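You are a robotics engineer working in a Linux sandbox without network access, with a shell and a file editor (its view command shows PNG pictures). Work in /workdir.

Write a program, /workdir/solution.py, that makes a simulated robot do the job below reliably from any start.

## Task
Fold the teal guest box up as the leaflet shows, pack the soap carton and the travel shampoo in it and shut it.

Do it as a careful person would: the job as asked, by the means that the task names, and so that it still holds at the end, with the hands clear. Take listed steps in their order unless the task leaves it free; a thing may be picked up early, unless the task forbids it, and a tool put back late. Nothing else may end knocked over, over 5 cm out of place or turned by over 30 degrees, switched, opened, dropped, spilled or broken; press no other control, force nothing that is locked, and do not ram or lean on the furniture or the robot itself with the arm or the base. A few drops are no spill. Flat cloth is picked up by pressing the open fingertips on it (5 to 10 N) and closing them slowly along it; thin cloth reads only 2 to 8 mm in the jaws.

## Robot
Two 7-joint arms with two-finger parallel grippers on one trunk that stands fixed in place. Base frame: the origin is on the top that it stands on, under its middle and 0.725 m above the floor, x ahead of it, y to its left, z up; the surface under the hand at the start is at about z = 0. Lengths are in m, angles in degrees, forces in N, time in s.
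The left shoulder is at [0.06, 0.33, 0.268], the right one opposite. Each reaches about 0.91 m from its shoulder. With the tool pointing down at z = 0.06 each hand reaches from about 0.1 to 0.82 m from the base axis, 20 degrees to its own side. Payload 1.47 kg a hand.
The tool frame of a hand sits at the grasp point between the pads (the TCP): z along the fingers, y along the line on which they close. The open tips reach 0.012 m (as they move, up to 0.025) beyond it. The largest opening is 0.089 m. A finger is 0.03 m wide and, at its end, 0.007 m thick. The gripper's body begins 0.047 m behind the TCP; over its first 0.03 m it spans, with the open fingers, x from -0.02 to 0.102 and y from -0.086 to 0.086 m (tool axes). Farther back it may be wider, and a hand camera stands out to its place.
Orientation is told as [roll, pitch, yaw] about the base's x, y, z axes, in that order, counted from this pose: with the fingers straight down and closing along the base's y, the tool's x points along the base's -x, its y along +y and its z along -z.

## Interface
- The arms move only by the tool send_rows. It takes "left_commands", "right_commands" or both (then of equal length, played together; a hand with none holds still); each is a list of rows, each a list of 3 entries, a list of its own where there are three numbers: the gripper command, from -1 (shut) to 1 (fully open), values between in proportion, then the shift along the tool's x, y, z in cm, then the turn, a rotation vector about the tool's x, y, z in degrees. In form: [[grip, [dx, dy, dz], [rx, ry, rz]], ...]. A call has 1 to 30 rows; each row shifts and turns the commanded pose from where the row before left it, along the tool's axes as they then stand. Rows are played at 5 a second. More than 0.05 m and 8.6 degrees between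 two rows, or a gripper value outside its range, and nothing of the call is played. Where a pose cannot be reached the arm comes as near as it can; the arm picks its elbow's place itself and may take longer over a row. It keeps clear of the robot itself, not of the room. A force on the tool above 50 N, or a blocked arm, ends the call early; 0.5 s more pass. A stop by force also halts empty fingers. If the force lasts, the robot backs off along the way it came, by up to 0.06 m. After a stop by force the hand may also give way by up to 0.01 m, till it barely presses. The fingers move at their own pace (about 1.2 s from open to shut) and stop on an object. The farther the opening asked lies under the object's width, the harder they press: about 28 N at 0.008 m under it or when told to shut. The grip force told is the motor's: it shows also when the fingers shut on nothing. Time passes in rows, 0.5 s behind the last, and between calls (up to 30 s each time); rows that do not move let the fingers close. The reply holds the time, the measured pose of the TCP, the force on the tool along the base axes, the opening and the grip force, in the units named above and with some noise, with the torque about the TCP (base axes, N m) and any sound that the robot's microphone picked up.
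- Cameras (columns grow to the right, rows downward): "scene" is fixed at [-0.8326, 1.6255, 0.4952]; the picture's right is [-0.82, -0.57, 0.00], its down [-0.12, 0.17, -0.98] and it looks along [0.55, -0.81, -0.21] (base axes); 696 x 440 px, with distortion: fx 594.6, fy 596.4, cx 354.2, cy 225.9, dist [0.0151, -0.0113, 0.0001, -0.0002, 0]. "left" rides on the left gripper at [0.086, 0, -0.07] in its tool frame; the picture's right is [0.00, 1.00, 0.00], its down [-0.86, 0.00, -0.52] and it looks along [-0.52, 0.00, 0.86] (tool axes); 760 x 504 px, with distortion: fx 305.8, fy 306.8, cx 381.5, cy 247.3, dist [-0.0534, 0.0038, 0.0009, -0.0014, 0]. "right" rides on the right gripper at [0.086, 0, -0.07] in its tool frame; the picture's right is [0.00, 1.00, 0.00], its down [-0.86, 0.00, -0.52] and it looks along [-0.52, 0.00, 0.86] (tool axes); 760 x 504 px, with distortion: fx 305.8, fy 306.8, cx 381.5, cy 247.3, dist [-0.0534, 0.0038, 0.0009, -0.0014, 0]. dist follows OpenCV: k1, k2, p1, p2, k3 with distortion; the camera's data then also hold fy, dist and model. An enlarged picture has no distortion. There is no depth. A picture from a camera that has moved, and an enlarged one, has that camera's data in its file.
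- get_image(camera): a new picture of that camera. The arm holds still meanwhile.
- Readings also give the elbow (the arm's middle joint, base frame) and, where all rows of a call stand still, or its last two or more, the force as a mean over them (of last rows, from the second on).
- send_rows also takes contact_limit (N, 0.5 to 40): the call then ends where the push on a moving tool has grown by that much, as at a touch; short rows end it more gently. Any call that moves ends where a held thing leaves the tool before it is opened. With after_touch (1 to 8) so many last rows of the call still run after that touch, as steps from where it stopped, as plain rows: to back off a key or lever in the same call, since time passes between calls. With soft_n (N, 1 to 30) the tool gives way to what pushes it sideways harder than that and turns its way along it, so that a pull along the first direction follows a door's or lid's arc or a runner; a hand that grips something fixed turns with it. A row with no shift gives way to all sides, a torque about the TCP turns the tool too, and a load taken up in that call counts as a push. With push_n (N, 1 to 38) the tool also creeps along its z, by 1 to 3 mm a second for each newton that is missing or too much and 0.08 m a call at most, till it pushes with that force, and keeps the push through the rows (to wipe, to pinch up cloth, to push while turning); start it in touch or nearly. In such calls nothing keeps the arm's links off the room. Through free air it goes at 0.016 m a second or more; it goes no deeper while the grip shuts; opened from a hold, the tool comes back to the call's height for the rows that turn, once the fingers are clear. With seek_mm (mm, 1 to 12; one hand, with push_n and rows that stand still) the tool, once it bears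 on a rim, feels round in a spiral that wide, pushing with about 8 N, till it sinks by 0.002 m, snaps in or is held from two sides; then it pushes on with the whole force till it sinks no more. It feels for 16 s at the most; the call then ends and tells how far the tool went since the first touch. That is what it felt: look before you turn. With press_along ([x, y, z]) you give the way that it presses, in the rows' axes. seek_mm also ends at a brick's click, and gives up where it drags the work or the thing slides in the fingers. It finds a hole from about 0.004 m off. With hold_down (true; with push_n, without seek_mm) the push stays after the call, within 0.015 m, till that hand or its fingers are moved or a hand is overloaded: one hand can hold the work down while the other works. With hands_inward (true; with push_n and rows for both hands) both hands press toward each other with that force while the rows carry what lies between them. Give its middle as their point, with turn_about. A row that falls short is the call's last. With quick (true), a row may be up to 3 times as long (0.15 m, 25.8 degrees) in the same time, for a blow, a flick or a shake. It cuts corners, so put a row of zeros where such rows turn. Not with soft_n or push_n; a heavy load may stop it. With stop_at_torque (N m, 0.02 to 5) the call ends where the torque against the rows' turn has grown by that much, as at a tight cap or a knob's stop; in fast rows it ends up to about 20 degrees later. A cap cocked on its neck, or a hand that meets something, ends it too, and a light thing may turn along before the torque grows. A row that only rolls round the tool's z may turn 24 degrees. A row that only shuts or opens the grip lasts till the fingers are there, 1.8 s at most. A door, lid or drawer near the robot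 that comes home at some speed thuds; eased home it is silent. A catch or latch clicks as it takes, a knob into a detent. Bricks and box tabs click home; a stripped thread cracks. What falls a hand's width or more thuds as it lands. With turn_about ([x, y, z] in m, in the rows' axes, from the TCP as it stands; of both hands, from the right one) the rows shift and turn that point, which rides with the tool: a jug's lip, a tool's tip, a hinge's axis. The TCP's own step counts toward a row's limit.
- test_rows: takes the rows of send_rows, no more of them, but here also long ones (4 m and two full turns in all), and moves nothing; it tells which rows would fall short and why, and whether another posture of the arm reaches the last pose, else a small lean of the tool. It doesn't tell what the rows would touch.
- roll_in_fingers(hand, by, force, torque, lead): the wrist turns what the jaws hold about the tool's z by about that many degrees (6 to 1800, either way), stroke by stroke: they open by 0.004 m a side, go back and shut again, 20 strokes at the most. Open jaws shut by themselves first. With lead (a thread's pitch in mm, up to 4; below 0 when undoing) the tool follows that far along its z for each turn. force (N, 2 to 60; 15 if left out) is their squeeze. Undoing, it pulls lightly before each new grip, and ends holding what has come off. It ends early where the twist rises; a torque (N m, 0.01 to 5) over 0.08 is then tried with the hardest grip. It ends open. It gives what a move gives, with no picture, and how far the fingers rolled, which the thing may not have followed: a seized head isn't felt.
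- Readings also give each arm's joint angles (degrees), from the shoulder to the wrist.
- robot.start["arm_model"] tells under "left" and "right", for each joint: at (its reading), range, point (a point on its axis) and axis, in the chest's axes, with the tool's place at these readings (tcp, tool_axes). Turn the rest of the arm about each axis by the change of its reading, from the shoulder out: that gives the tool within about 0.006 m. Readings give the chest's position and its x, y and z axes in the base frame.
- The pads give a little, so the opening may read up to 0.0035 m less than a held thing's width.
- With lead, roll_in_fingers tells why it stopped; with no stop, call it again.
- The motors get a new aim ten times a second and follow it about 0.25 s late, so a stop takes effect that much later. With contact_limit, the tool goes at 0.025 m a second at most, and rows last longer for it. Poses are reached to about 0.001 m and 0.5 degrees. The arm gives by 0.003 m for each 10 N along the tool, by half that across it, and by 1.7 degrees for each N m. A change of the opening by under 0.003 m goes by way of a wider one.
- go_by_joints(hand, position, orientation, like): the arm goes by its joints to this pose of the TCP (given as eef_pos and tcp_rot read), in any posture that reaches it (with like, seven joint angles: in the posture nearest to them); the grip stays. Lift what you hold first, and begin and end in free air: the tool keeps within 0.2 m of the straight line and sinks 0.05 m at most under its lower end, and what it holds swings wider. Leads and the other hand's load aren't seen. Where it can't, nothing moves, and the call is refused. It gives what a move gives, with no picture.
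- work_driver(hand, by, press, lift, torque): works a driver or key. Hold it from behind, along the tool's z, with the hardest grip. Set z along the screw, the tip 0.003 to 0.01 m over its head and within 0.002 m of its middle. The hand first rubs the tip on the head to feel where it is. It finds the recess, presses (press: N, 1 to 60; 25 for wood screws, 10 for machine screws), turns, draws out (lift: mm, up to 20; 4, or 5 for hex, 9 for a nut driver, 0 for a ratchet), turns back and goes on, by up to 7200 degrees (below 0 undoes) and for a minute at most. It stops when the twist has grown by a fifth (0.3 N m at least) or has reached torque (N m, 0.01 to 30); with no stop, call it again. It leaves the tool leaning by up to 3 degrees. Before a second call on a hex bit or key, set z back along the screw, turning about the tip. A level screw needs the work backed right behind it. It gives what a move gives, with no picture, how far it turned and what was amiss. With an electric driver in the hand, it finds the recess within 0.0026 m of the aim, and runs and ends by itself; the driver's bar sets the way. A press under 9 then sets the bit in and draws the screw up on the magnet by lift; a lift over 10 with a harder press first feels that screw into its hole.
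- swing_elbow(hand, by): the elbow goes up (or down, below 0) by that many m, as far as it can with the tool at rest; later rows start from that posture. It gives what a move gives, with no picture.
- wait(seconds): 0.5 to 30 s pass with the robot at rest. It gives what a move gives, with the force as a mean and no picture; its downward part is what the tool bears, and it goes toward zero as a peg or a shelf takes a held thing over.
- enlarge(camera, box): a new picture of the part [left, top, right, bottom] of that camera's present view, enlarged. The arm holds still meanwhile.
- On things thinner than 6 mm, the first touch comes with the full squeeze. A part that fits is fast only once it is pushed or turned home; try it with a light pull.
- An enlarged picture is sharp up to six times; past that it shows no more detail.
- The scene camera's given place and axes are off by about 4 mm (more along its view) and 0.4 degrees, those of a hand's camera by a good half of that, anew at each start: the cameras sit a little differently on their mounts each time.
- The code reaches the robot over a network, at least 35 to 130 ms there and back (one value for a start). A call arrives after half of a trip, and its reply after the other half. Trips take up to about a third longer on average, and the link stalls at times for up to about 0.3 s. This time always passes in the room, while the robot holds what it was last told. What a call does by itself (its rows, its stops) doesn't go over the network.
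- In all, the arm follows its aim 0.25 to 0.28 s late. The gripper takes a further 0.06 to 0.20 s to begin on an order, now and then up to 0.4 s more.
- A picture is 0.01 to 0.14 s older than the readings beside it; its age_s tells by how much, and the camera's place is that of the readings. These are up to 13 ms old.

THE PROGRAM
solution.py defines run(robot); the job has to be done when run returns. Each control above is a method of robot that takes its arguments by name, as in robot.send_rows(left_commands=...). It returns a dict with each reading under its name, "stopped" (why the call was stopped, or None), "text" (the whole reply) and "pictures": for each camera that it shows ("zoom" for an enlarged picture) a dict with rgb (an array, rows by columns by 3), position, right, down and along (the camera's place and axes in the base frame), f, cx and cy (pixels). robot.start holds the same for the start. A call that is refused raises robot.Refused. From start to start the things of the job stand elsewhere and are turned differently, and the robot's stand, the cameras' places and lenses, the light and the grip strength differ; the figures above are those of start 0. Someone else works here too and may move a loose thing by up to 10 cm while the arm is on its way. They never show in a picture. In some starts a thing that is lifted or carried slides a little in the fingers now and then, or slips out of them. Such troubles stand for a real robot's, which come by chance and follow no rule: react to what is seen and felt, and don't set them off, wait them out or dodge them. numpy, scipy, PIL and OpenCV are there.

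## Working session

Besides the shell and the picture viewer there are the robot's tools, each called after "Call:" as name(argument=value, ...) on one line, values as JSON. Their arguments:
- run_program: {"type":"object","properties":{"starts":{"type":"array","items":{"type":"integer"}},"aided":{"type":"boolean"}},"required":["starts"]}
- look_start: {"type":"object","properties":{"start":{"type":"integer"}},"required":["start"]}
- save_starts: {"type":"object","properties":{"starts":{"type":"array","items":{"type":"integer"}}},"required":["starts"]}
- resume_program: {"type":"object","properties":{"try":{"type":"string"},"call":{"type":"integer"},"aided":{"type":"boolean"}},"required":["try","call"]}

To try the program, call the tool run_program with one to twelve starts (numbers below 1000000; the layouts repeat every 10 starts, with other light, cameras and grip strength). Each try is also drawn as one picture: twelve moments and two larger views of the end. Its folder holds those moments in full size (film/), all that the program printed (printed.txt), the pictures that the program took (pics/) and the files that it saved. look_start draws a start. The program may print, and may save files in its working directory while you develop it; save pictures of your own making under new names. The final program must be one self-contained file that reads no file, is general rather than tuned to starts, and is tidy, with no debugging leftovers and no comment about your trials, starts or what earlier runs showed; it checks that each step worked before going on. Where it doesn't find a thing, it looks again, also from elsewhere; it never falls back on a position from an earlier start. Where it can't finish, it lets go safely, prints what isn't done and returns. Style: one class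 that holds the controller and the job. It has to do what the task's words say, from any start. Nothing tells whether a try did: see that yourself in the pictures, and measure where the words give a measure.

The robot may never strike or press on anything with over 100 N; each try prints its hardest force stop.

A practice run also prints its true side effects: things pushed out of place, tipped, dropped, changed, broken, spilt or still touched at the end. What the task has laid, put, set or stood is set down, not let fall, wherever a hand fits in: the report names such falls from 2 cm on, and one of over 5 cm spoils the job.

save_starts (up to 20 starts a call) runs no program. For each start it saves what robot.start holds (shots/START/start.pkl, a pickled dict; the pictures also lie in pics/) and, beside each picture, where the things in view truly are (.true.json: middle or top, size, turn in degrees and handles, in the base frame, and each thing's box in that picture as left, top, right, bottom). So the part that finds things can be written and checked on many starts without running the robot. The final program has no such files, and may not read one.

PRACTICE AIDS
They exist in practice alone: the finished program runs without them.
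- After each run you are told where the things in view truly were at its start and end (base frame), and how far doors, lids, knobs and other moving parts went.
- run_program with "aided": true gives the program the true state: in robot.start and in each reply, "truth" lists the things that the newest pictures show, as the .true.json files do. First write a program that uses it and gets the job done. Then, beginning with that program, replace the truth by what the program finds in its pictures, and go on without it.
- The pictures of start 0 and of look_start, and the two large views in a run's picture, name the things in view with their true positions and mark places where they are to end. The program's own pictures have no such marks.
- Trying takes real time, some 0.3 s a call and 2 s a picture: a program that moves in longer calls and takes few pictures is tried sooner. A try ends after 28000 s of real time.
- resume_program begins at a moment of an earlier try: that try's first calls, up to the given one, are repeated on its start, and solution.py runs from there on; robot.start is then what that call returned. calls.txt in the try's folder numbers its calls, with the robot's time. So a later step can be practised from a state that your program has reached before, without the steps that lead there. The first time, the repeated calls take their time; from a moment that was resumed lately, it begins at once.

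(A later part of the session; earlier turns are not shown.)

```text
truly, at the start (base frame, m): teal guest box middle [0.161, -0.031, 0.001], turned 97.0 degrees; soap carton middle [0.205, -0.25, 0.014], turned 101.0 degrees; teal guest box inside top [0.157, -0.031, 0.002], turned 97.0 degrees; travel shampoo middle [0.242, 0.413, 0.011], turned 156.0 degrees; teal guest box left front ear middle [0.26, -0.134, 0.001], turned to -0.0 degrees (shut 90.0, open 0.0); teal guest box front wall middle [0.248, -0.021, 0.001], turned to 0.0 degrees (shut 90.0, open 0.0); teal guest box left outer wall middle [0.175, -0.15, 0.001], turned to 0.0 degrees (shut 90.0, open 0.0); teal guest box left wall top middle [0.179, -0.181, 0.001], turned to -0.0 degrees (shut 90.0, open 0.0); teal guest box right front ear middle [0.233, 0.093, 0.001], turned to -0.0 degrees (shut 90.0, open 0.0); teal guest box left inner wall middle [0.182, -0.212, 0.001], turned to -0.0 degrees (shut 90.0, open 0.0); teal guest box left back ear middle [0.089, -0.154, 0.001], turned to -0.0 degrees (shut 90.0, open 0.0)
truly, at the end (base frame, m): teal guest box middle [0.27, 0.112, 0.001], turned 176.0 degrees; teal guest box lid middle [0.27, 0.109, 0.057], turned to 94.2 degrees (shut 90.0, open 0.0); teal guest box back wall middle [0.266, 0.053, 0.03], turned to 87.9 degrees (shut 90.0, open 0.0); teal guest box front wall middle [0.275, 0.172, 0.03], turned to 87.3 degrees (shut 90.0, open 0.0); teal guest box right wall top middle [0.182, 0.119, 0.059], turned to 87.7 degrees (shut 90.0, open 0.0); teal guest box left wall top middle [0.359, 0.106, 0.059], turned to 88.7 degrees (shut 90.0, open 0.0); teal guest box tuck flap middle [0.274, 0.168, 0.029], turned to 85.0 degrees (shut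 90.0, open 0.0); teal guest box left back ear middle [0.356, 0.072, 0.029], turned to 89.5 degrees (shut 90.0, open 0.0); teal guest box left lid wing middle [0.352, 0.104, 0.035], turned to 90.7 degrees (shut 90.0, open 0.0); teal guest box right inner wall middle [0.185, 0.119, 0.031], turned to 91.6 degrees (shut 90.0, open 0.0); teal guest box left inner wall middle [0.356, 0.106, 0.031], turned to 90.6 degrees (shut 90.0, open 0.0); teal guest box right outer wall middle [0.179, 0.119, 0.03], turned to 89.5 degrees (shut 90.0, open 0.0); teal guest box left outer wall middle [0.361, 0.106, 0.03], turned to 89.5 degrees (shut 90.0, open 0.0)
truly, parts that move: teal guest box left front ear turns from 90 (shut) to 0 (open) degrees: -0 at the start, -56.5 to 168.4 on the way, 89.5 at the end; teal guest box front wall turns from 90 (shut) to 0 (open) degrees: 0 at the start, 0 to 158.6 on the way, 87.3 at the end; teal guest box left outer wall turns from 90 (shut) to 0 (open) degrees: 0 at the start, 0 to 90.9 on the way, 89.5 at the end; teal guest box left wall top turns from 90 (shut) to 0 (open) degrees: -0 at the start, -3.5 to 97.5 on the way, 88.7 at the end; teal guest box right front ear turns from 90 (shut) to 0 (open) degrees: -0 at the start, -56.5 to 166.6 on the way, 89.5 at the end; teal guest box left inner wall turns from 90 (shut) to 0 (open) degrees: -0 at the start, -0 to 100.2 on the way, 90.6 at the end; teal guest box left back ear turns from 90 (shut) to 0 (open) degrees: -0 at the start, -0 to 160.6 on the way, 89.5 at the end; teal guest box back wall turns from 90 (shut) to 0 (open) degrees: -0 at the start, -0.8 to 89.1 on the way, 87.9 at the end
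[257 449s] stroke_down<roll_side<lock_side l p=[0. =6.3 O=[ 1 -2  0] j=[ 36  -4   7 160   1  24  41]  heard: click, click
[278 493s] stroke_down<roll_side<lock_side r p=[ 0 -5.0, 27.6] w=6.3 j=[-27   6  74 152 -14  27  61]  heard: click, click
The box is folded, packed and shut.

start 437: the program ran to its end; ended at 737 s after 437 calls; force stops 0; side effects: none; picture: runs/046_start437/film.png
truly, at the start (base frame, m): teal guest box middle [0.161, -0.031, 0.001], turned 97.0 degrees; soap carton middle [0.205, -0.25, 0.014], turned 101.0 degrees; teal guest box inside top [0.157, -0.031, 0.002], turned 97.0 degrees; travel shampoo middle [0.242, 0.413, 0.011], turned 156.0 degrees; teal guest box left front ear middle [0.26, -0.134, 0.001], turned to -0.0 degrees (shut 90.0, open 0.0); teal guest box front wall middle [0.248, -0.021, 0.001], turned to 0.0 degrees (shut 90.0, open 0.0); teal guest box right front ear middle [0.233, 0.093, 0.001], turned to -0.0 degrees (shut 90.0, open 0.0); teal guest box left outer wall middle [0.175, -0.15, 0.001], turned to 0.0 degrees (shut 90.0, open 0.0); teal guest box left wall top middle [0.179, -0.181, 0.001], turned to -0.0 degrees (shut 90.0, open 0.0); teal guest box left inner wall middle [0.182, -0.212, 0.001], turned to -0.0 degrees (shut 90.0, open 0.0); teal guest box right inner wall middle [0.14, 0.15, 0.001], turned to -0.0 degrees (shut 90.0, open 0.0); teal guest box right wall top middle [0.144, 0.12, 0.001], turned to -0.0 degrees (shut 90.0, open 0.0); teal guest box right outer wall middle [0.147, 0.088, 0.001], turned to -0.0 degrees (shut 90.0, open 0.0); teal guest box left back ear middle [0.089, -0.154, 0.001], turned to -0.0 degrees (shut 90.0, open 0.0); teal guest box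 back wall middle [0.074, -0.041, 0.001], turned to -0.0 degrees (shut 90.0, open 0.0)
truly, at the end (base frame, m): teal guest box middle [0.271, 0.113, 0.001], turned 175.0 degrees; teal guest box lid middle [0.27, 0.11, 0.057], turned to 94.6 degrees (shut 90.0, open 0.0); teal guest box back wall middle [0.266, 0.054, 0.03], turned to 87.5 degrees (shut 90.0, open 0.0); teal guest box front wall middle [0.275, 0.173, 0.03], turned to 86.5 degrees (shut 90.0, open 0.0); teal guest box right wall top middle [0.182, 0.12, 0.059], turned to 87.3 degrees (shut 90.0, open 0.0); teal guest box tuck flap middle [0.275, 0.168, 0.029], turned to 84.6 degrees (shut 90.0, open 0.0); teal guest box left wall top middle [0.359, 0.106, 0.059], turned to 87.5 degrees (shut 90.0, open 0.0); teal guest box left back ear middle [0.356, 0.073, 0.03], turned to 89.5 degrees (shut 90.0, open 0.0); teal guest box left lid wing middle [0.353, 0.104, 0.035], turned to 89.8 degrees (shut 90.0, open 0.0); teal guest box right inner wall middle [0.185, 0.12, 0.031], turned to 92.0 degrees (shut 90.0, open 0.0); teal guest box left inner wall middle [0.356, 0.107, 0.031], turned to 91.8 degrees (shut 90.0, open 0.0); teal guest box right outer wall middle [0.18, 0.121, 0.03], turned to 89.5 degrees (shut 90.0, open 0.0); teal guest box left outer wall middle [0.361, 0.106, 0.03], turned to 89.5 degrees (shut 90.0, open 0.0); teal guest box right front ear middle [0.185, 0.155, 0.03], turned to 89.5 degrees (shut 90.0, open 0.0)
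truly, parts that move: teal guest box left front ear turns from 90 (shut) to 0 (open) degrees: -0 at the start, -43 to 169.8 on the way, 89.5 at the end; teal guest box front wall turns from 90 (shut) to 0 (open) degrees: 0 at the start, 0 to 155 on the way, 86.5 at the end; teal guest box right front ear turns from 90 (shut) to 0 (open) degrees: -0 at the start, -43 to 167.7 on the way, 89.5 at the end; teal guest box left outer wall turns from 90 (shut) to 0 (open) degrees: 0 at the start, -0.1 to 90.8 on the way, 89.5 at the end; teal guest box left wall top turns from 90 (shut) to 0 (open) degrees: -0 at the start, -3.2 to 94.7 on the way, 87.5 at the end; teal guest box left inner wall turns from 90 (shut) to 0 (open) degrees: -0 at the start, -0 to 101 on the way, 91.8 at the end; teal guest box right inner wall turns from 90 (shut) to 0 (open) degrees: -0 at the start, -0 to 118.3 on the way, 92 at the end; teal guest box right wall top turns from 90 (shut) to 0 (open) degrees: -0 at the start, -3.4 to 91 on the way, 87.3 at the end
[280 484s] press_home<lock_side<lock_walls l p=[0. 1.3, 16.5] w=62.2 j=[-11 -16  60 153  24  37 118]  heard: click, click
[299 522s] stroke_down<roll_side<lock_side r p=[ 0 ] w=6.5 O=[0 0 3] j=[  3  -3  44 157   4  25  45]  heard: click, click
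The box is folded, packed and shut.
```

```bash
cd /workdir; cp -r dev/src dev/src_046; wc -l dev/src/*; cat dev/e.py; cat dev/src/60_items.py
```

```text
   223 dev/src/00_head.py
   373 dev/src/10_arms.py
    51 dev/src/20_card.py
   348 dev/src/25_see.py
    66 dev/src/30_look.py
   331 dev/src/40_flat.py
   153 dev/src/50_walls.py
   154 dev/src/60_items.py
   140 dev/src/70_lid.py
    69 dev/src/80_job.py
    80 dev/src/90_dbg.py
  1988 total
import os, re, sys, traceback
PEEK = {'shut', 'pulled'}
TABLE = {13.634: (166, 'A'), 10.513: (166, 'B'), 7.284: (166, 'C'), 4.232: (166, 'A'), 4.171: (166, 'B'), 2.962: (166, 'C'), 7.693: (172, 'A'), 8.75: (172, 'A'), 10.364: (172, 'A'), 7.914: (172, 'A'), 8.711: (166, 'N'), 7.659: (172, 'B')}
class Trial(Job):
    first = True
    def stroke_down(self, side):
        gap, up, down = {'A': (0.0055, 0.01, -0.002), 'N': (0.0055, 0.01, -0.002), 'B': (0.0025, 0.012, -0.006), 'C': (0.0055, 0.02, -0.004)}[self.variant]
        hand, loose, tight = HANDS[side < 0], self.side_grasp(side, 0.012), self.side_grasp(side, gap)
        self.move(hand, *[loose] * 3, *[tight] * 4, speed=0.03)
        self.centre = self.centre + self.axes[:, 0] * (self.axes[:, 0] @ (self.measured(hand).tip - tight.tip))
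        self.peek('shut', hand)
        for _ in range(0 if self.variant == 'N' and self.first else 3):
            if self.tabs_heard(side) < 2:
                self.move(hand, *[loose] * 2, *[lifted(loose, up)] * 2, *[lifted(tight, up)] * 4, speed=0.03)
                self.move(hand, lifted(tight, down), speed=0.012)
                self.log('   <grip', self.reply.get(hand + '_gripper_force'))
                self.peek('pulled', hand)
        self.first = False
        self.folds.update({(part, side): 90.0 for part in SIDE_WALL})
        self.let_go(hand, 0.03)
    def crease_front_ears(self):
        PEEK.discard('pushed'); Job.crease_front_ears(self)
    def crease_front_wall(self):
        PEEK.add('pushed'); Job.crease_front_wall(self)
def run(robot):
    j = Trial(robot)
    c = robot.start['pictures']['scene']['position']; f = c[0] + 3 * c[1] + 9 * c[2]
    angle, j.variant = TABLE[min(TABLE, key=lambda k: abs(k - f))]
    j.crease_angles['front'] = angle; j.log('   <variant', angle, j.variant)
    try: j.do()
    except Exception as e:
        j.log(traceback.format_exc()); print('CRASH', j.robot.n, repr(e))
    # ------------------------------------------------------------------ soap and shampoo

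    def item_grasp(self, name, camera, lean):
        """A grasp across an item's width with the camera over one end, the hand leaning towards an end."""
        centre, yaw, (_, width, height) = self.items[name]
        along = turn(Z, yaw) @ X
        tip = centre + along * 0.02 * np.sign(lean) * (abs(lean) >= 30)
        tip[2] = (0.011 if lean == 0 else 0.003 + FINGER / 2 * abs(sind(lean))) + max(height - 0.024, 0.0) / 2
        return Pose(tip, turn(np.cross(Z, along), lean) @ tool(camera * along), width + 0.026)

    def easiest_grasp(self, name):
        """The hand, and the camera's end and the lean as `item_grasp` takes them."""
        ways = [(hand, camera, lean) for hand in HANDS for camera in (1, -1) for lean in (0, 15, -15, 30, -30, 42, -42, 52, -52)]
        across = {hand: np.linalg.norm((self.items[name].centre - self.shoulder(hand))[:2]) for hand in HANDS}
        plans = []
        for way in sorted(ways, key=lambda way: abs(way[2]) + 100 * across[way[0]] + 100 * ((name, way) in self.no_good)):
            hand, grasp = way[0], self.item_grasp(name, *way[1:])
            poses = [drawn_back(grasp, 0.08), grasp]
            merit = min(0.7 - across[hand], *(self.body_clearance(pose) - 0.012 for pose in poses))
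            if merit > -0.015:
                merit = min(merit, 0.004 - self.best_posture(hand, poses)[0])
            else:
                merit -= 1
            if merit > -0.03:
                self.make_room(hand, grasp.tip)
                merit -= 0.5 * (not all(self.reachable(hand, pose) for pose in poses))
            self.log('   <way', name, way, round(merit, 3))  #dbg
            plans.append((merit - 0.05 * ((name, way) in self.no_good), way))
            if plans[-1][0] > 0:
                break
        return max(plans)[1]

    def pick(self, name):
        """Lifts an item. Returns the grip on it."""
        self.lost.add(name)
        hand, camera, lean = self.easiest_grasp(name)
        grasp, width = self.item_grasp(name, camera, lean), self.items[name].size[1]
        self.log('   <pick', name, hand, camera, lean)  #dbg
        self.make_room(hand, grasp.tip)
        try:
            self.travel(hand, drawn_back(grasp, 0.08), 0.1, then=[grasp])
        except Failed:
            self.no_good.append((name, (hand, camera, lean)))
            raise
        self.check_item(hand, name)
        grasp = self.item_grasp(name, camera, lean)
        self.move(hand, drawn_back(grasp, 0.045), speed=0.08)
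        if self.move(hand, grasp, speed=0.025, contact_limit=10) and self.aim[hand].tip[2] > grasp.tip[2] + 0.005:
            raise Failed(f"a finger came down on the {name}")
        self.set_gap(hand, width - 0.01)
        if not width - 0.005 < self.width(hand) < width + 0.005:
            self.set_gap(hand, grasp.gap)
            raise Failed(f"the fingers did not take the {name} squarely")
        self.held = Grip(name, hand, grasp, camera, lean)
        self.move(hand, lifted(drawn_back(self.aim[hand], 0.04), 0.01), speed=0.1)
        self.check_held()
        return self.held

    def check_held(self):
        name = self.held.name
        if self.width(self.held.hand) < self.items[name].size[1] - 0.007:
            self.held = None
            raise Failed(f"the {name} has slipped from the fingers")

    def bring_over(self, pose, height):
        """Carries the held item at `height` to above where the hand's pose is `pose`."""
        hand = self.held.hand
        pose = pose._replace(gap=self.aim[hand].gap)
        self.make_room(hand, pose.tip)
        self.travel(hand, lifted(pose, height - pose.tip[2]), height, then=[pose])
        self.check_held()

    def release(self):
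        """Opens the fingers, rises, and looks where the item has come to lie."""
        (name, hand, _, camera, _), self.held = self.held, None
        tip, axes, _ = self.aim[hand]
        self.items[name] = self.items[name]._replace(centre=tip, yaw=heading(camera * axes[:, 0]))
        self.set_gap(hand, self.items[name].size[1] + 0.006)
        self.rise(hand, 0.1)
        view = self.view(hand)
        self.look(view)
        if not self.find_item([view], name):
            raise Failed(f"the {name} is not to be seen where it was put")
        self.lost.discard(name)

    def put_aside(self):
        """Sets the held item down beside the work place, where nothing else lies."""
        name, hand, grasp = self.held[:3]
        taken = [(corner, 0.07) for corner in self.centre + self.corners() @ self.axes.T]
        taken += [(spot, 0.09) for spot in self.flat_spots()]
        taken += [(self.items[other].centre, 0.14) for other in ITEMS if other != name]
        plans = []
        for y in np.arange(0.345, max(0.35, self.room[hand] - 0.1), 0.06):
            for bearing in (90, -90, 50, -50):
                x = 0.06 + np.sqrt(max(0.23 ** 2 - (y - 0.33) ** 2, 0.0)) - 0.015 * cosd(bearing)
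                place = np.array([x, SIDE[hand] * y, grasp.tip[2]])
                pose = Pose(place, turn(Z, bearing - heading(grasp.axes[:, 0])) @ grasp.axes, grasp.gap)
                free = min(np.linalg.norm((place - spot)[:2]) - margin for spot, margin in taken)
                crowding = self.best_posture(hand, [lifted(pose, 0.05), pose, lifted(pose, 0.09)])[0]
                twist = abs(self.wrist_angle(hand, pose) - self.wrist_angle(hand, grasp))
                plans.append((min(free, 0.0) - max(crowding, 0.0) - 0.02 * y - 0.005 * cosd(bearing) - 3e-5 * twist, pose))
        self.bring_over(max(plans, key=lambda plan: plan[0])[1], max(0.06, self.aim[hand].tip[2]))
        self.touch_down(hand, floor=grasp.tip[2] - 0.004, speed=0.025)
        self.release()

    def out_of_the_way(self, name):
        centre = self.items[name].centre
        return abs(centre[1]) > 0.325 and panel_at(1000 * (centre[None] - self.centre) @ self.axes)[0] < 0

    def clear_place(self):
        def move_away(name):
            self.pick(name)
            self.put_aside()

        for name in ITEMS:
            self.repeat(lambda: move_away(name), lambda: self.out_of_the_way(name), f"the {name} could not be put aside", 5)

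    def place_in_box(self, name):
        """How far (mm) an item lies to the right of the box's middle, or None if it is not inside."""
        u, v, _ = 1000 * self.axes.T @ (self.items[name].centre - self.centre)
        return u if abs(u) < 70 and abs(v) < 40 else None

    def put_in_box(self):
        """Lowers the held item into the free half of the box, lengthwise between the front and the back wall."""
        name, hand, grasp, camera, _ = self.held
        side = -np.sign(sum(self.packed.values())) or SIDE[hand]

        def over(height, slid=0.0):
            place = self.at(side * (55 - 500 * self.items[name].size[1]), 1.5 + 1000 * slid, 1000 * height)
            return Pose(place, tool(-self.axes[:, 1]), self.aim[hand].gap)

        lowest = grasp.tip[2] + CARD / 1000
        self.bring_over(over(lowest), lowest + 0.077)
        view = self.view(hand)
        self.look(view)
        self.move(hand, over(lowest + 0.07, self.slid_in_fingers(view, name, camera)), speed=0.05)
        self.touch_down(hand, floor=lowest - 0.004, speed=0.025)
        self.check_held()
        if self.measured(hand).tip[2] > lowest + 0.03:
            raise Failed(f"the {name} met the box's rim")
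        self.release()

    def pack(self):
        def pack_one(name):
            if self.pick(name).lean:
                self.put_aside()
            else:
                self.put_in_box()

        for name in ITEMS:
            self.repeat(lambda: pack_one(name), lambda: self.place_in_box(name) is not None,
                        f"the {name} could not be packed", tries=7)
            self.packed[name] = self.place_in_box(name)
```

```bash
cd /workdir; cat dev/src/10_arms.py
```

```text
class Job:
    def __init__(self, robot):
        self.robot = robot
        self.reply = robot.start
        self.arm_model = robot.start["arm_model"]
        self.chest = np.array(robot.start["chest position"])
        self.aim = {hand: self.measured(hand) for hand in HANDS}
        self.room = {hand: max(ELBOW_ROOM, SIDE[hand] * self.aim[hand].tip[1]) for hand in HANDS}
        self.work_y, self.roomy_side = 0.0, 1
        for hand in HANDS:
            self.room[hand] += max(0.0, self.crowding(hand, self.joints(hand))[0])
        self.centre, self.axes = None, None
        self.folds, self.last_seen = dict.fromkeys(BLANK, 0.0), dict.fromkeys(BLANK, 0.0)
        self.mounts = {hand: np.zeros(6) for hand in HANDS}
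        self.crease_angles = {name: CREASES[kind(name)].angle for name in BLANK if kind(name) in CREASES}
        self.lost, self.unsure = {"box", *ITEMS}, True
        self.items, self.packed, self.held, self.no_good = {}, {}, None, []
        self.holder, self.clicks, self.rolled, self.locked = None, 0, {}, []
        self.dbg_init()  #dbg

    # ------------------------------------------------------------------ readings

    def measured(self, hand, gap=None):
        gap = self.width(hand) if gap is None else gap
        axes = Rotation.from_euler("xyz", self.reply[hand + "_tcp_rot"], degrees=True).as_matrix() @ tool(-X)
        return Pose(np.array(self.reply[hand + "_eef_pos"]) + axes[:, 2] * finger_length(gap), axes, gap)

    def width(self, hand):
        return float(np.clip(self.reply[hand + "_gripper_width"], 0.0, OPEN))

    def force(self, hand):
        return np.array(self.reply[hand + "_ft_force"])

    def joints(self, hand):
        return np.array(self.reply[hand + "_joint angles"], float)

    def off_aim(self, hand):
        return np.linalg.norm(self.measured(hand, self.aim[hand].gap).tip - self.aim[hand].tip)

    def listen(self, reply):
        """Counts the clicks that a reply tells of, and passes it on."""
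        self.clicks += sum(line.count("click") for line in reply["text"].splitlines() if "heard" in line)
        return reply

    def resync(self, hand):
        """After a touch the commanded pose is known only roughly, till the next move by joints."""
        self.aim[hand] = self.measured(hand, self.aim[hand].gap)

    # ------------------------------------------------------------------ the arms' postures

    def roomy(self, hand):
        return self.room[hand] > 0.55

    def shoulder(self, hand):
        return self.chest + self.arm_model[hand]["point"][0]

    def chain(self, hand, joints):
        """TCP, tool axes, and a point and the direction of each joint's axis."""
        model = self.arm_model[hand]
        own_axes = np.array(model["axis"]) / np.linalg.norm(model["axis"], axis=1)[:, None]
        steps = Rotation.from_rotvec(own_axes * np.radians(joints - np.array(model["at"]))[:, None]).as_matrix()
        frame, origin, points, axes = np.eye(3), self.chest, [], []
        for point, axis, step in zip(np.array(model["point"]), own_axes, steps):
            points.append(origin + frame @ point)
            axes.append(frame @ axis)
            origin, frame = origin + frame @ (point - step @ point), frame @ step
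        return origin + frame @ model["tcp"], frame @ np.array(model["tool_axes"]).T, np.array(points), np.array(axes)

    def crowding(self, hand, joints):
        """By how much (m) the arm reaches towards a wall, the camera pole or a joint's end."""
        tcp, _, points, axes = self.chain(hand, joints)
        room = max(self.room[hand], SIDE[hand] * tcp[1])
        across = abs(axes[3][1])
        elbow = SIDE[hand] * points[3][1] + 0.1 * across + 0.05 * np.sqrt(1.0 - min(across, 1.0) ** 2)
        upper_arm = SIDE[hand] * (0.25 * points[1][1] + 0.75 * points[2][1]) + 0.05
        limbs = np.array([points[2], points[3], (points[3] + points[4]) / 2, points[4]]) - POLE[0]
        along = unit(POLE[1] - POLE[0])
        from_pole = np.linalg.norm(limbs - np.outer(limbs @ along, along), axis=1)
        low, high = np.array(self.arm_model[hand]["range"]).T
        ends = (np.maximum(low - joints, joints - high) + 4.0) * 0.002
        behind = -0.1 - 0.8 * max(points[3][2] - 0.35, 0.0) - points[3][0]
        line = unit(points[5] - points[1])
        sideways = unit(np.cross(Z, line)) @ unit(np.cross(np.cross(line, points[3] - points[1]), line))
        swung = 0.3 * (abs(sideways) - sind(MOST_SWING))
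        folded = 0.205 - np.linalg.norm((points[6] - points[0])[:2])
        twisted = 0.0003 * (abs(joints[2]) - 90)
        return np.r_[elbow - room, upper_arm - room, behind, swung, [0.11, 0.14, 0.09, 0.09] - from_pole, folded, twisted, ends]

    def solve(self, hand, joints, pose, steps, aside=None):
        """The posture at `pose` that takes the least motion, or has the elbow `aside` m out of the arm's plane."""
        for _ in range(steps):
            tcp, frame, points, axes = self.chain(hand, joints)
            error = np.r_[tcp_of(pose) - tcp, Rotation.from_matrix(pose.axes @ frame.T).as_rotvec()]
            jacobian = np.vstack([np.cross(axes, tcp - points).T, axes.T])
            if aside is not None:
                inward = SIDE[hand] * unit(np.cross(points[5] - points[1], Z))
                error = np.r_[error, aside - inward @ (points[3] - points[1])]
                jacobian = np.vstack([jacobian, np.cross(axes, points[3] - points) @ inward * (np.arange(7) < 3)])
            step = np.degrees(jacobian.T @ np.linalg.solve(jacobian @ jacobian.T + 1e-5 * np.eye(len(error)), error))
            joints = joints + step * min(1.0, 25 / np.abs(step).max(initial=1e-9))
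        return joints

    def worst_crowding(self, hand, joints, poses):
        """The most that the arm is crowded as rows lead it through the poses."""
        worst = -1.0
        for pose in poses:
            joints = self.solve(hand, joints, pose, 2)
            worst = max(worst, self.crowding(hand, joints).max())
        missed = np.linalg.norm(self.chain(hand, joints)[0] - tcp_of(poses[-1]))
        return worst if missed < 0.003 else worst + 1.0

    def wrist_angle(self, hand, pose):
        """The camera's bearing from the arm's own plane; the wrist cannot turn through 180 degrees."""
        upright = Rotation.align_vectors([-Z], [pose.axes[:, 2]])[0].as_matrix() @ pose.axes
        return wrap(heading(upright[:, 0]) - heading(pose.tip - self.shoulder(hand)))

    def best_posture(self, hand, poses):
        """The crowding, and an elbow-up posture at the first pose swung as far as all the poses need."""
        bearing = -SIDE[hand] * heading(poses[0].tip - self.shoulder(hand))
        seed = np.array([bearing, -10.0, 0.0, 140.0, 0.0, 50.0, SIDE[hand] * self.wrist_angle(hand, poses[0])])
        upright, found = self.solve(hand, seed, poses[0], 10, 0.0), []
        for offsets in ((0.0, 0.03, 0.06, 0.09, 0.12, 0.15, 0.18), (-0.04, -0.08, -0.12)):
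            joints = upright
            for aside in offsets:
                joints = self.solve(hand, joints, poses[0], 6, aside)
                if abs(joints[2]) > 90:
                    joints = joints * [1, -1, 1, 1, 1, 1, 1] + [180, 0, 180, 0, 0, 0, 0]
                joints[::2] = wrap(joints[::2])
                found.append((self.worst_crowding(hand, joints, poses), joints))
                if found[-1][0] < -0.005:
                    return found[-1]
        return min(found, key=lambda option: option[0])

    # ------------------------------------------------------------------ moving

    @staticmethod
    def row(last, pose):
        shift = 100 * last.axes.T @ (tcp_of(pose) - tcp_of(last))
        twist = Rotation.from_matrix(last.axes.T @ pose.axes).as_rotvec(degrees=True)
        return [float(np.clip(2 * pose.gap / OPEN - 1, -1, 1)), shift.tolist(), twist.tolist()]

    def play(self, paths, resumes=4, **options):
        """Plays {hand: [Pose, ...]}, a row for each pose. Returns why it stopped, or None.

        It goes on after a stop that is no obstacle: card leaving the fingers, or a jolt on the holding hand.
        """
        count = max(len(path) for path in paths.values())
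        paths = {hand: list(path) + [path[-1]] * (count - len(path)) for hand, path in paths.items()}
        if self.holder in paths:
            self.holder = None
        for first in range(0, count, 30):
            commands = {}
            for hand, path in paths.items():
                poses = [self.aim[hand]] + path[first:first + 30]
                commands[hand + "_commands"] = [self.row(*pair) for pair in zip(poses, poses[1:])]
                self.aim[hand] = poses[-1]
            self.reply = self.listen(self.robot.send_rows(**commands, **options))
            self.dbg_row(paths, options)  #dbg
            stopped = self.reply["stopped"]
            if not stopped:
                continue
            jolted, at_row = f"({self.holder} hand)" in stopped, re.search(r"row (\d+)", stopped)
            if resumes and at_row and (jolted or "left the tool" in stopped):
                row = first + int(at_row[1]) - 1
                self.aim.update({hand: self.measured(hand, path[row].gap) for hand, path in paths.items()})
                if jolted:
                    self.resync(self.holder)
                    self.press_on(self.holder)
                return self.play({hand: self.line(self.aim[hand], [path[row]], 0.04) + path[row + 1:]
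                                  for hand, path in paths.items()}, resumes - 1, **options)
            for hand in paths:
                self.resync(hand)
            return stopped
        return None

    @staticmethod
    def line(start, goals, speed=0.2, spin=40.0):
        """Rows along straight lines from `start` through the poses `goals`."""
        path = []
        for goal in goals:
            twist = Rotation.from_matrix(start.axes.T @ goal.axes).as_rotvec()
            angle = np.linalg.norm(twist)
            length = np.linalg.norm(goal.tip - start.tip)
            swing = length + 0.025 * angle + abs(finger_length(goal.gap) - finger_length(start.gap))
            time = max(length / speed, swing / 0.24, np.degrees(angle) / spin, abs(goal.gap - start.gap) / 0.07)
            count = max(1, int(np.ceil(time / ROW_TIME - 1e-6)))
            for share in np.arange(1, count + 1) / count:
                path.append(Pose(start.tip + (goal.tip - start.tip) * share,
                                 start.axes @ Rotation.from_rotvec(twist * share).as_matrix(),
                                 start.gap + (goal.gap - start.gap) * share))
            start = goal
        return path

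    def move(self, hand, *goals, speed=0.2, spin=40.0, **options):
        return self.play({hand: self.line(self.aim[hand], goals, speed, spin)}, **options)

    def shifted(self, hand, by):
        return self.aim[hand]._replace(tip=self.aim[hand].tip + by)

    def set_gap(self, hand, gap):
        """Opens or shuts the fingers with their tips staying at their height."""
        goal = self.aim[hand]._replace(gap=gap)
        return self.play({hand: self.line(self.aim[hand], [goal]) + [goal] * 2})

    def rise(self, hand, height):
        """Lifts the fingertips straight up to at least `height`."""
        if self.aim[hand].tip[2] < height - 0.002:
            self.move(hand, self.shifted(hand, Z * (height - self.aim[hand].tip[2])))
        self.true_up(hand)

    def true_up(self, hand):
        """In free air: takes out what touches and rows that fell short have left of an error."""
        twist = Rotation.from_matrix(self.aim[hand].axes.T @ self.measured(hand).axes).magnitude()
        if self.off_aim(hand) + 0.05 * twist > 0.0018:
            self.by_joints(hand, self.aim[hand], self.joints(hand))

    def at_arms_length(self, hand, pose, least):
        outward = (pose.tip - self.shoulder(hand)) * [1, 1, 0]
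        return pose._replace(tip=pose.tip + unit(outward) * max(0.0, least - np.linalg.norm(outward)))

    def level_path(self, hand, goal):
        """Rows to `goal` that pass round the arm's own base and turn the wrist the way it can go."""
        start, shoulder = self.aim[hand], self.shoulder(hand)
        wrist = [self.wrist_angle(hand, pose) for pose in (start, goal)]
        bearing = [heading(pose.tip - shoulder) for pose in (start, goal)]
        reach = [np.linalg.norm((pose.tip - shoulder)[:2]) for pose in (start, goal)]
        yaw = wrist[1] - wrist[0] + bearing[1] - bearing[0]
        lean = Rotation.from_matrix(start.axes.T @ turn(Z, -yaw) @ goal.axes).as_rotvec()
        stages = []
        for share in np.linspace(0, 1, 2 + int(max(abs(yaw), 3 * abs(bearing[1] - bearing[0])) / 40))[1:]:
            axes = turn(Z, yaw * share) @ start.axes @ Rotation.from_rotvec(lean * share).as_matrix()
            stage = Pose(start.tip + (goal.tip - start.tip) * share, axes, goal.gap)
            stages.append(self.at_arms_length(hand, stage, min(0.26, *reach)))
        return self.line(start._replace(gap=goal.gap), stages)

    def by_joints(self, hand, pose, posture):
        """Goes to the pose in the posture nearest to `posture`. False if the arm finds no way."""
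        orientation = Rotation.from_matrix(pose.axes @ tool(-X).T).as_euler("xyz", degrees=True)
        try:
            self.reply = self.listen(self.robot.go_by_joints(hand=hand, position=tcp_of(pose).tolist(),
                                                             orientation=orientation.tolist(), like=posture.tolist()))
        except self.robot.Refused:
            self.log('   <refused', hand, pose.tip, str(__import__('sys').exc_info()[1])[:200])  #dbg
            return False
        self.aim[hand], self.holder = pose, None if self.holder == hand else self.holder
        self.dbg_row({hand: [pose]}, {"joints": posture.round()})  #dbg
        return True

    def joint_route(self, hand, across, posture):
        """Stations on or above the rows `across`, with postures, between which the arm sags and swings out least."""
        routes, now = [], self.joints(hand)
        allowed = max(0.0, *(self.crowding(hand, joints).max() for joints in (now, posture)))
        for count, anew, reach in ((1, False, 0.265), (2, False, 0.265), (2, True, 0.265), (3, False, 0.265), (3, True, 0.265),
                                   (2, True, 0.33), (3, True, 0.33), (5, False, 0.265), (5, True, 0.265), (5, True, 0.31)):
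            stations = [self.at_arms_length(hand, lifted(across[max(len(across) * k // count - 1, 0)], 0.01), reach)
                        for k in range(1, count)]
            if reach > 0.3 and any(np.linalg.norm(pose.tip - self.aim[OTHER[hand]].tip) < 0.2 for pose in stations):
                continue
            postures = [self.best_posture(hand, [station])[1] if anew else
                        self.solve(hand, now + (posture - now) * (k + 1) / count, station, 6)
                        for k, station in enumerate(stations)] + [posture]
            passed = [first + share * (second - first) for first, second in zip([now] + postures, postures)
                      for share in (0.25, 0.5, 0.75, 1.0)]
            lowest = min(self.chain(hand, joints)[0][2] for joints in passed)
            sag = min(tcp_of(self.aim[hand])[2], tcp_of(across[-1])[2]) - lowest
            trouble = max(sag - 0.008, max(self.crowding(hand, joints).max() for joints in passed) - allowed - 0.006)
            routes.append((max(trouble, 0.0) + 0.001 * count, sag, list(zip(stations + across[-1:], postures))))
            if trouble < 0.002:
                break
        self.log('   <route', hand, [round(float(route[0]), 3) for route in routes])  #dbg
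        return min(routes, key=lambda route: route[0])[1:]

    def travel(self, hand, goal, height, then=()):
        """Up to `height`, across, and down to `goal`, in a posture that also suits the poses `then`."""
        self.rise(hand, height)
        above = goal._replace(tip=np.r_[goal.tip[:2], max(height, goal.tip[2])])
        across = self.level_path(hand, above)
        down = self.line(above, [goal]) if above.tip[2] > goal.tip[2] else []
        last = then[-1] if then else goal
        ahead = down + self.line(goal, [*then, last._replace(tip=np.r_[last.tip[:2], max(height, 0.1, last.tip[2])])])
        if self.worst_crowding(hand, self.joints(hand), across + ahead) < 0.002:
            stopped = self.play({hand: across + down})
        else:
            if abs(self.aim[hand].gap - goal.gap) > 0.001:
                self.play({hand: self.line(self.aim[hand], [self.aim[hand]._replace(gap=goal.gap)])})
            posture = self.best_posture(hand, [above] + ahead)[1]
            sag, route = self.joint_route(hand, across, posture)
            if sag > 0.02 and height < 0.15:
                return self.travel(hand, goal, height + max(sag, 0.04), then)
            arrived = [self.by_joints(hand, *station) for station in route][-1]
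            if not arrived:
                detour = Pose(np.array([0.29, SIDE[hand] * 0.3, max(0.2, height)]), tool(X), goal.gap)
                self.by_joints(hand, detour, self.best_posture(hand, [detour])[1])
                if not any(self.by_joints(hand, pose, posture) for pose in (above, lifted(above, 0.06), lifted(above, 0.14))):
                    raise Failed(f"the {hand} arm finds no way")
            stopped = self.reply["stopped"] or (self.move(hand, goal) if self.aim[hand].tip[2] > goal.tip[2] + 1e-4 else None)
        if not stopped and 0.004 < self.off_aim(hand) < 0.015:
            self.true_up(hand)
        if stopped or self.off_aim(hand) > 0.006:
            self.resync(hand)
            raise Failed(f"the {hand} arm did not get where it was sent")

    def reachable(self, hand, pose):
        """Asks the robot whether some posture of the arm reaches the pose."""
        text = self.robot.test_rows(**{hand + "_commands": [self.row(self.aim[hand], pose)]})["text"]
        self.log('   <test', hand, pose.tip.round(3), text[:260])  #dbg
        return "fall short" not in text or "another posture" in text

    def park(self, hand, y=0.25):
        side = SIDE[hand]
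        camera = side * Y if y < 0.3 else X
        self.travel(hand, Pose(np.array([0.29, side * y, 0.12]), tool(camera), self.aim[hand].gap), 0.1)

    def touch_down(self, hand, floor=-0.003, speed=0.015):
        """Lowers the hand gently till it touches, but no lower than `floor`. True at a touch."""
        last = self.aim[hand]
        stopped = self.move(hand, self.shifted(hand, Z * (floor - last.tip[2])), speed=speed, contact_limit=3)
        self.aim[hand] = last._replace(tip=np.r_[last.tip[:2], self.aim[hand].tip[2]])
        return bool(stopped)

    def press_against(self, hand, direction, most, force=6.0):
        """Steps along the table till an edge pushes back with `force`. False if none does within `most`."""
        gone, table = 0.0, self.measured(hand).tip[2]
        while gone < most:
            bearing, risen = max(self.force(hand)[2], 0.0), self.measured(hand).tip[2] - table
            missing = force + np.dot(self.force(hand), direction) + 0.5 * bearing
            if missing < 0 and risen < 0.0006:
                return True
            step = np.clip(missing * 0.0004, 0.0006 * (missing > 0), 0.0025)
            sink = min(risen, 0.001) if risen >= 0.0006 else -0.0003 * max(bearing - 3.5, 0.0)
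            self.play({hand: [self.shifted(hand, direction * step - Z * sink)] * 3})
            gone += max(step, 0.001)
        return missing < 2

    def hold_down(self, hand, point, axes):
        """Pins the card to the table with shut fingers; the push stays till the hand is moved."""
        low = Pose(point + Z * 0.008, axes, 0.0)
        self.travel(hand, lifted(low, 0.082), 0.09, then=[low])
        posture = self.solve(hand, self.joints(hand), low, 6)
        if abs(posture[1]) < 15 and abs(posture[2]) > 60:       # so near the shoulder's singularity the arm trembles
            self.by_joints(hand, self.aim[hand], self.solve(hand, self.joints(hand), self.aim[hand], 8, 0.15))
        self.move(hand, low)
        self.touch_down(hand)
        self.press_on(hand)

    def press_on(self, hand):
        self.move(hand, self.shifted(hand, -Z * 0.0003 * max(12 - self.force(hand)[2], 0)), speed=0.008)
        for _ in range(3):
            if not self.play({hand: [self.aim[hand]] * 5}, push_n=18, hold_down=True):
                break
        self.resync(hand)
        self.holder = hand

    def ease(self, hand, points):
        """How far (m) points lie inside the part of the table where an upright hand works easily."""
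        points = np.asarray(points)[..., :2]
        own, other = (np.linalg.norm(points - self.shoulder(h)[:2], axis=-1) for h in (hand, OTHER[hand]))
        nearest = 0.22 if self.roomy(hand) else 0.25
        return np.minimum.reduce([own - nearest, 0.6 - own, other - 0.22, np.linalg.norm(points, axis=-1) - 0.14,
                                  points[..., 0] - 0.11, 0.33 - points[..., 0]])

    def body_clearance(self, pose):
        """How far (m) a hand stays from the arms' bases and the camera pole."""
        outline = tcp_of(pose) + HAND_OUTLINE @ pose.axes.T
        bases = [np.linalg.norm((outline - self.shoulder(hand))[:, :2], axis=1).min() - 0.065 for hand in HANDS]
        return min(*bases, np.linalg.norm(outline[:, :2] - [0.015, 0.0], axis=1).min() - 0.05)

    def make_room(self, hand, *points):
        """Parks the other hand if it is near the way of this one to the points."""
        other, tip = OTHER[hand], self.aim[OTHER[hand]].tip
        needed, most = max(SIDE[other] * point[1] for point in points) + 0.17, 0.5 if self.roomy(other) else 0.345
        if tip[0] > 0.1 and SIDE[other] * tip[1] < min(needed, most - 0.005):
            self.park(other, 0.25 if needed < 0.25 else np.clip(needed + 0.04, 0.345, most))
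```

```bash
cd /workdir; cat dev/lg.sh; grep -n "<way\|<pick\|<refused\|MISHAP\|<test\|<route" runs/046_start404/printed.txt | cut -c1-330 | head -150
```

```text
#!/bin/bash
# lg.sh RUN FROM TO [grep -v pattern]; env J=1 keeps joints, P=1 keeps p
L=/workdir/runs/$1/log.txt
awk -v a=$2 -v b=$3 '{s=$0; if(s ~ /^ *[\[<][0-9]/){sub(/^ *[\[<]/,"",s); n=s+0} if(n>=a&&n<=b)print}' $L | if [ -z "$P" ]; then sed 's/p=\[[^]]*\] //'; else sed 's/ b=\[[^]]*\]//'; fi | if [ -z "$J" ]; then sed 's/ j=\[[^]]*\]//'; else cat; fi | sed 's/<once//; s/<repeat//; s/<set_up_walls//; s/^\[\([0-9]*\) [0-9]*s\]/\1/; s/  */ /g; s/, /,/g; s/\[ /[/g; s/ \]/]/g' | grep -v "${4:-ZZZ}" | cut -c1-${W:-170}
5:[236 155s] set_gap<pick<move_away r p=[ 0.039 -0.1 ] row 4 (right hand): the force on the tool passed its limit at 153 N 
```

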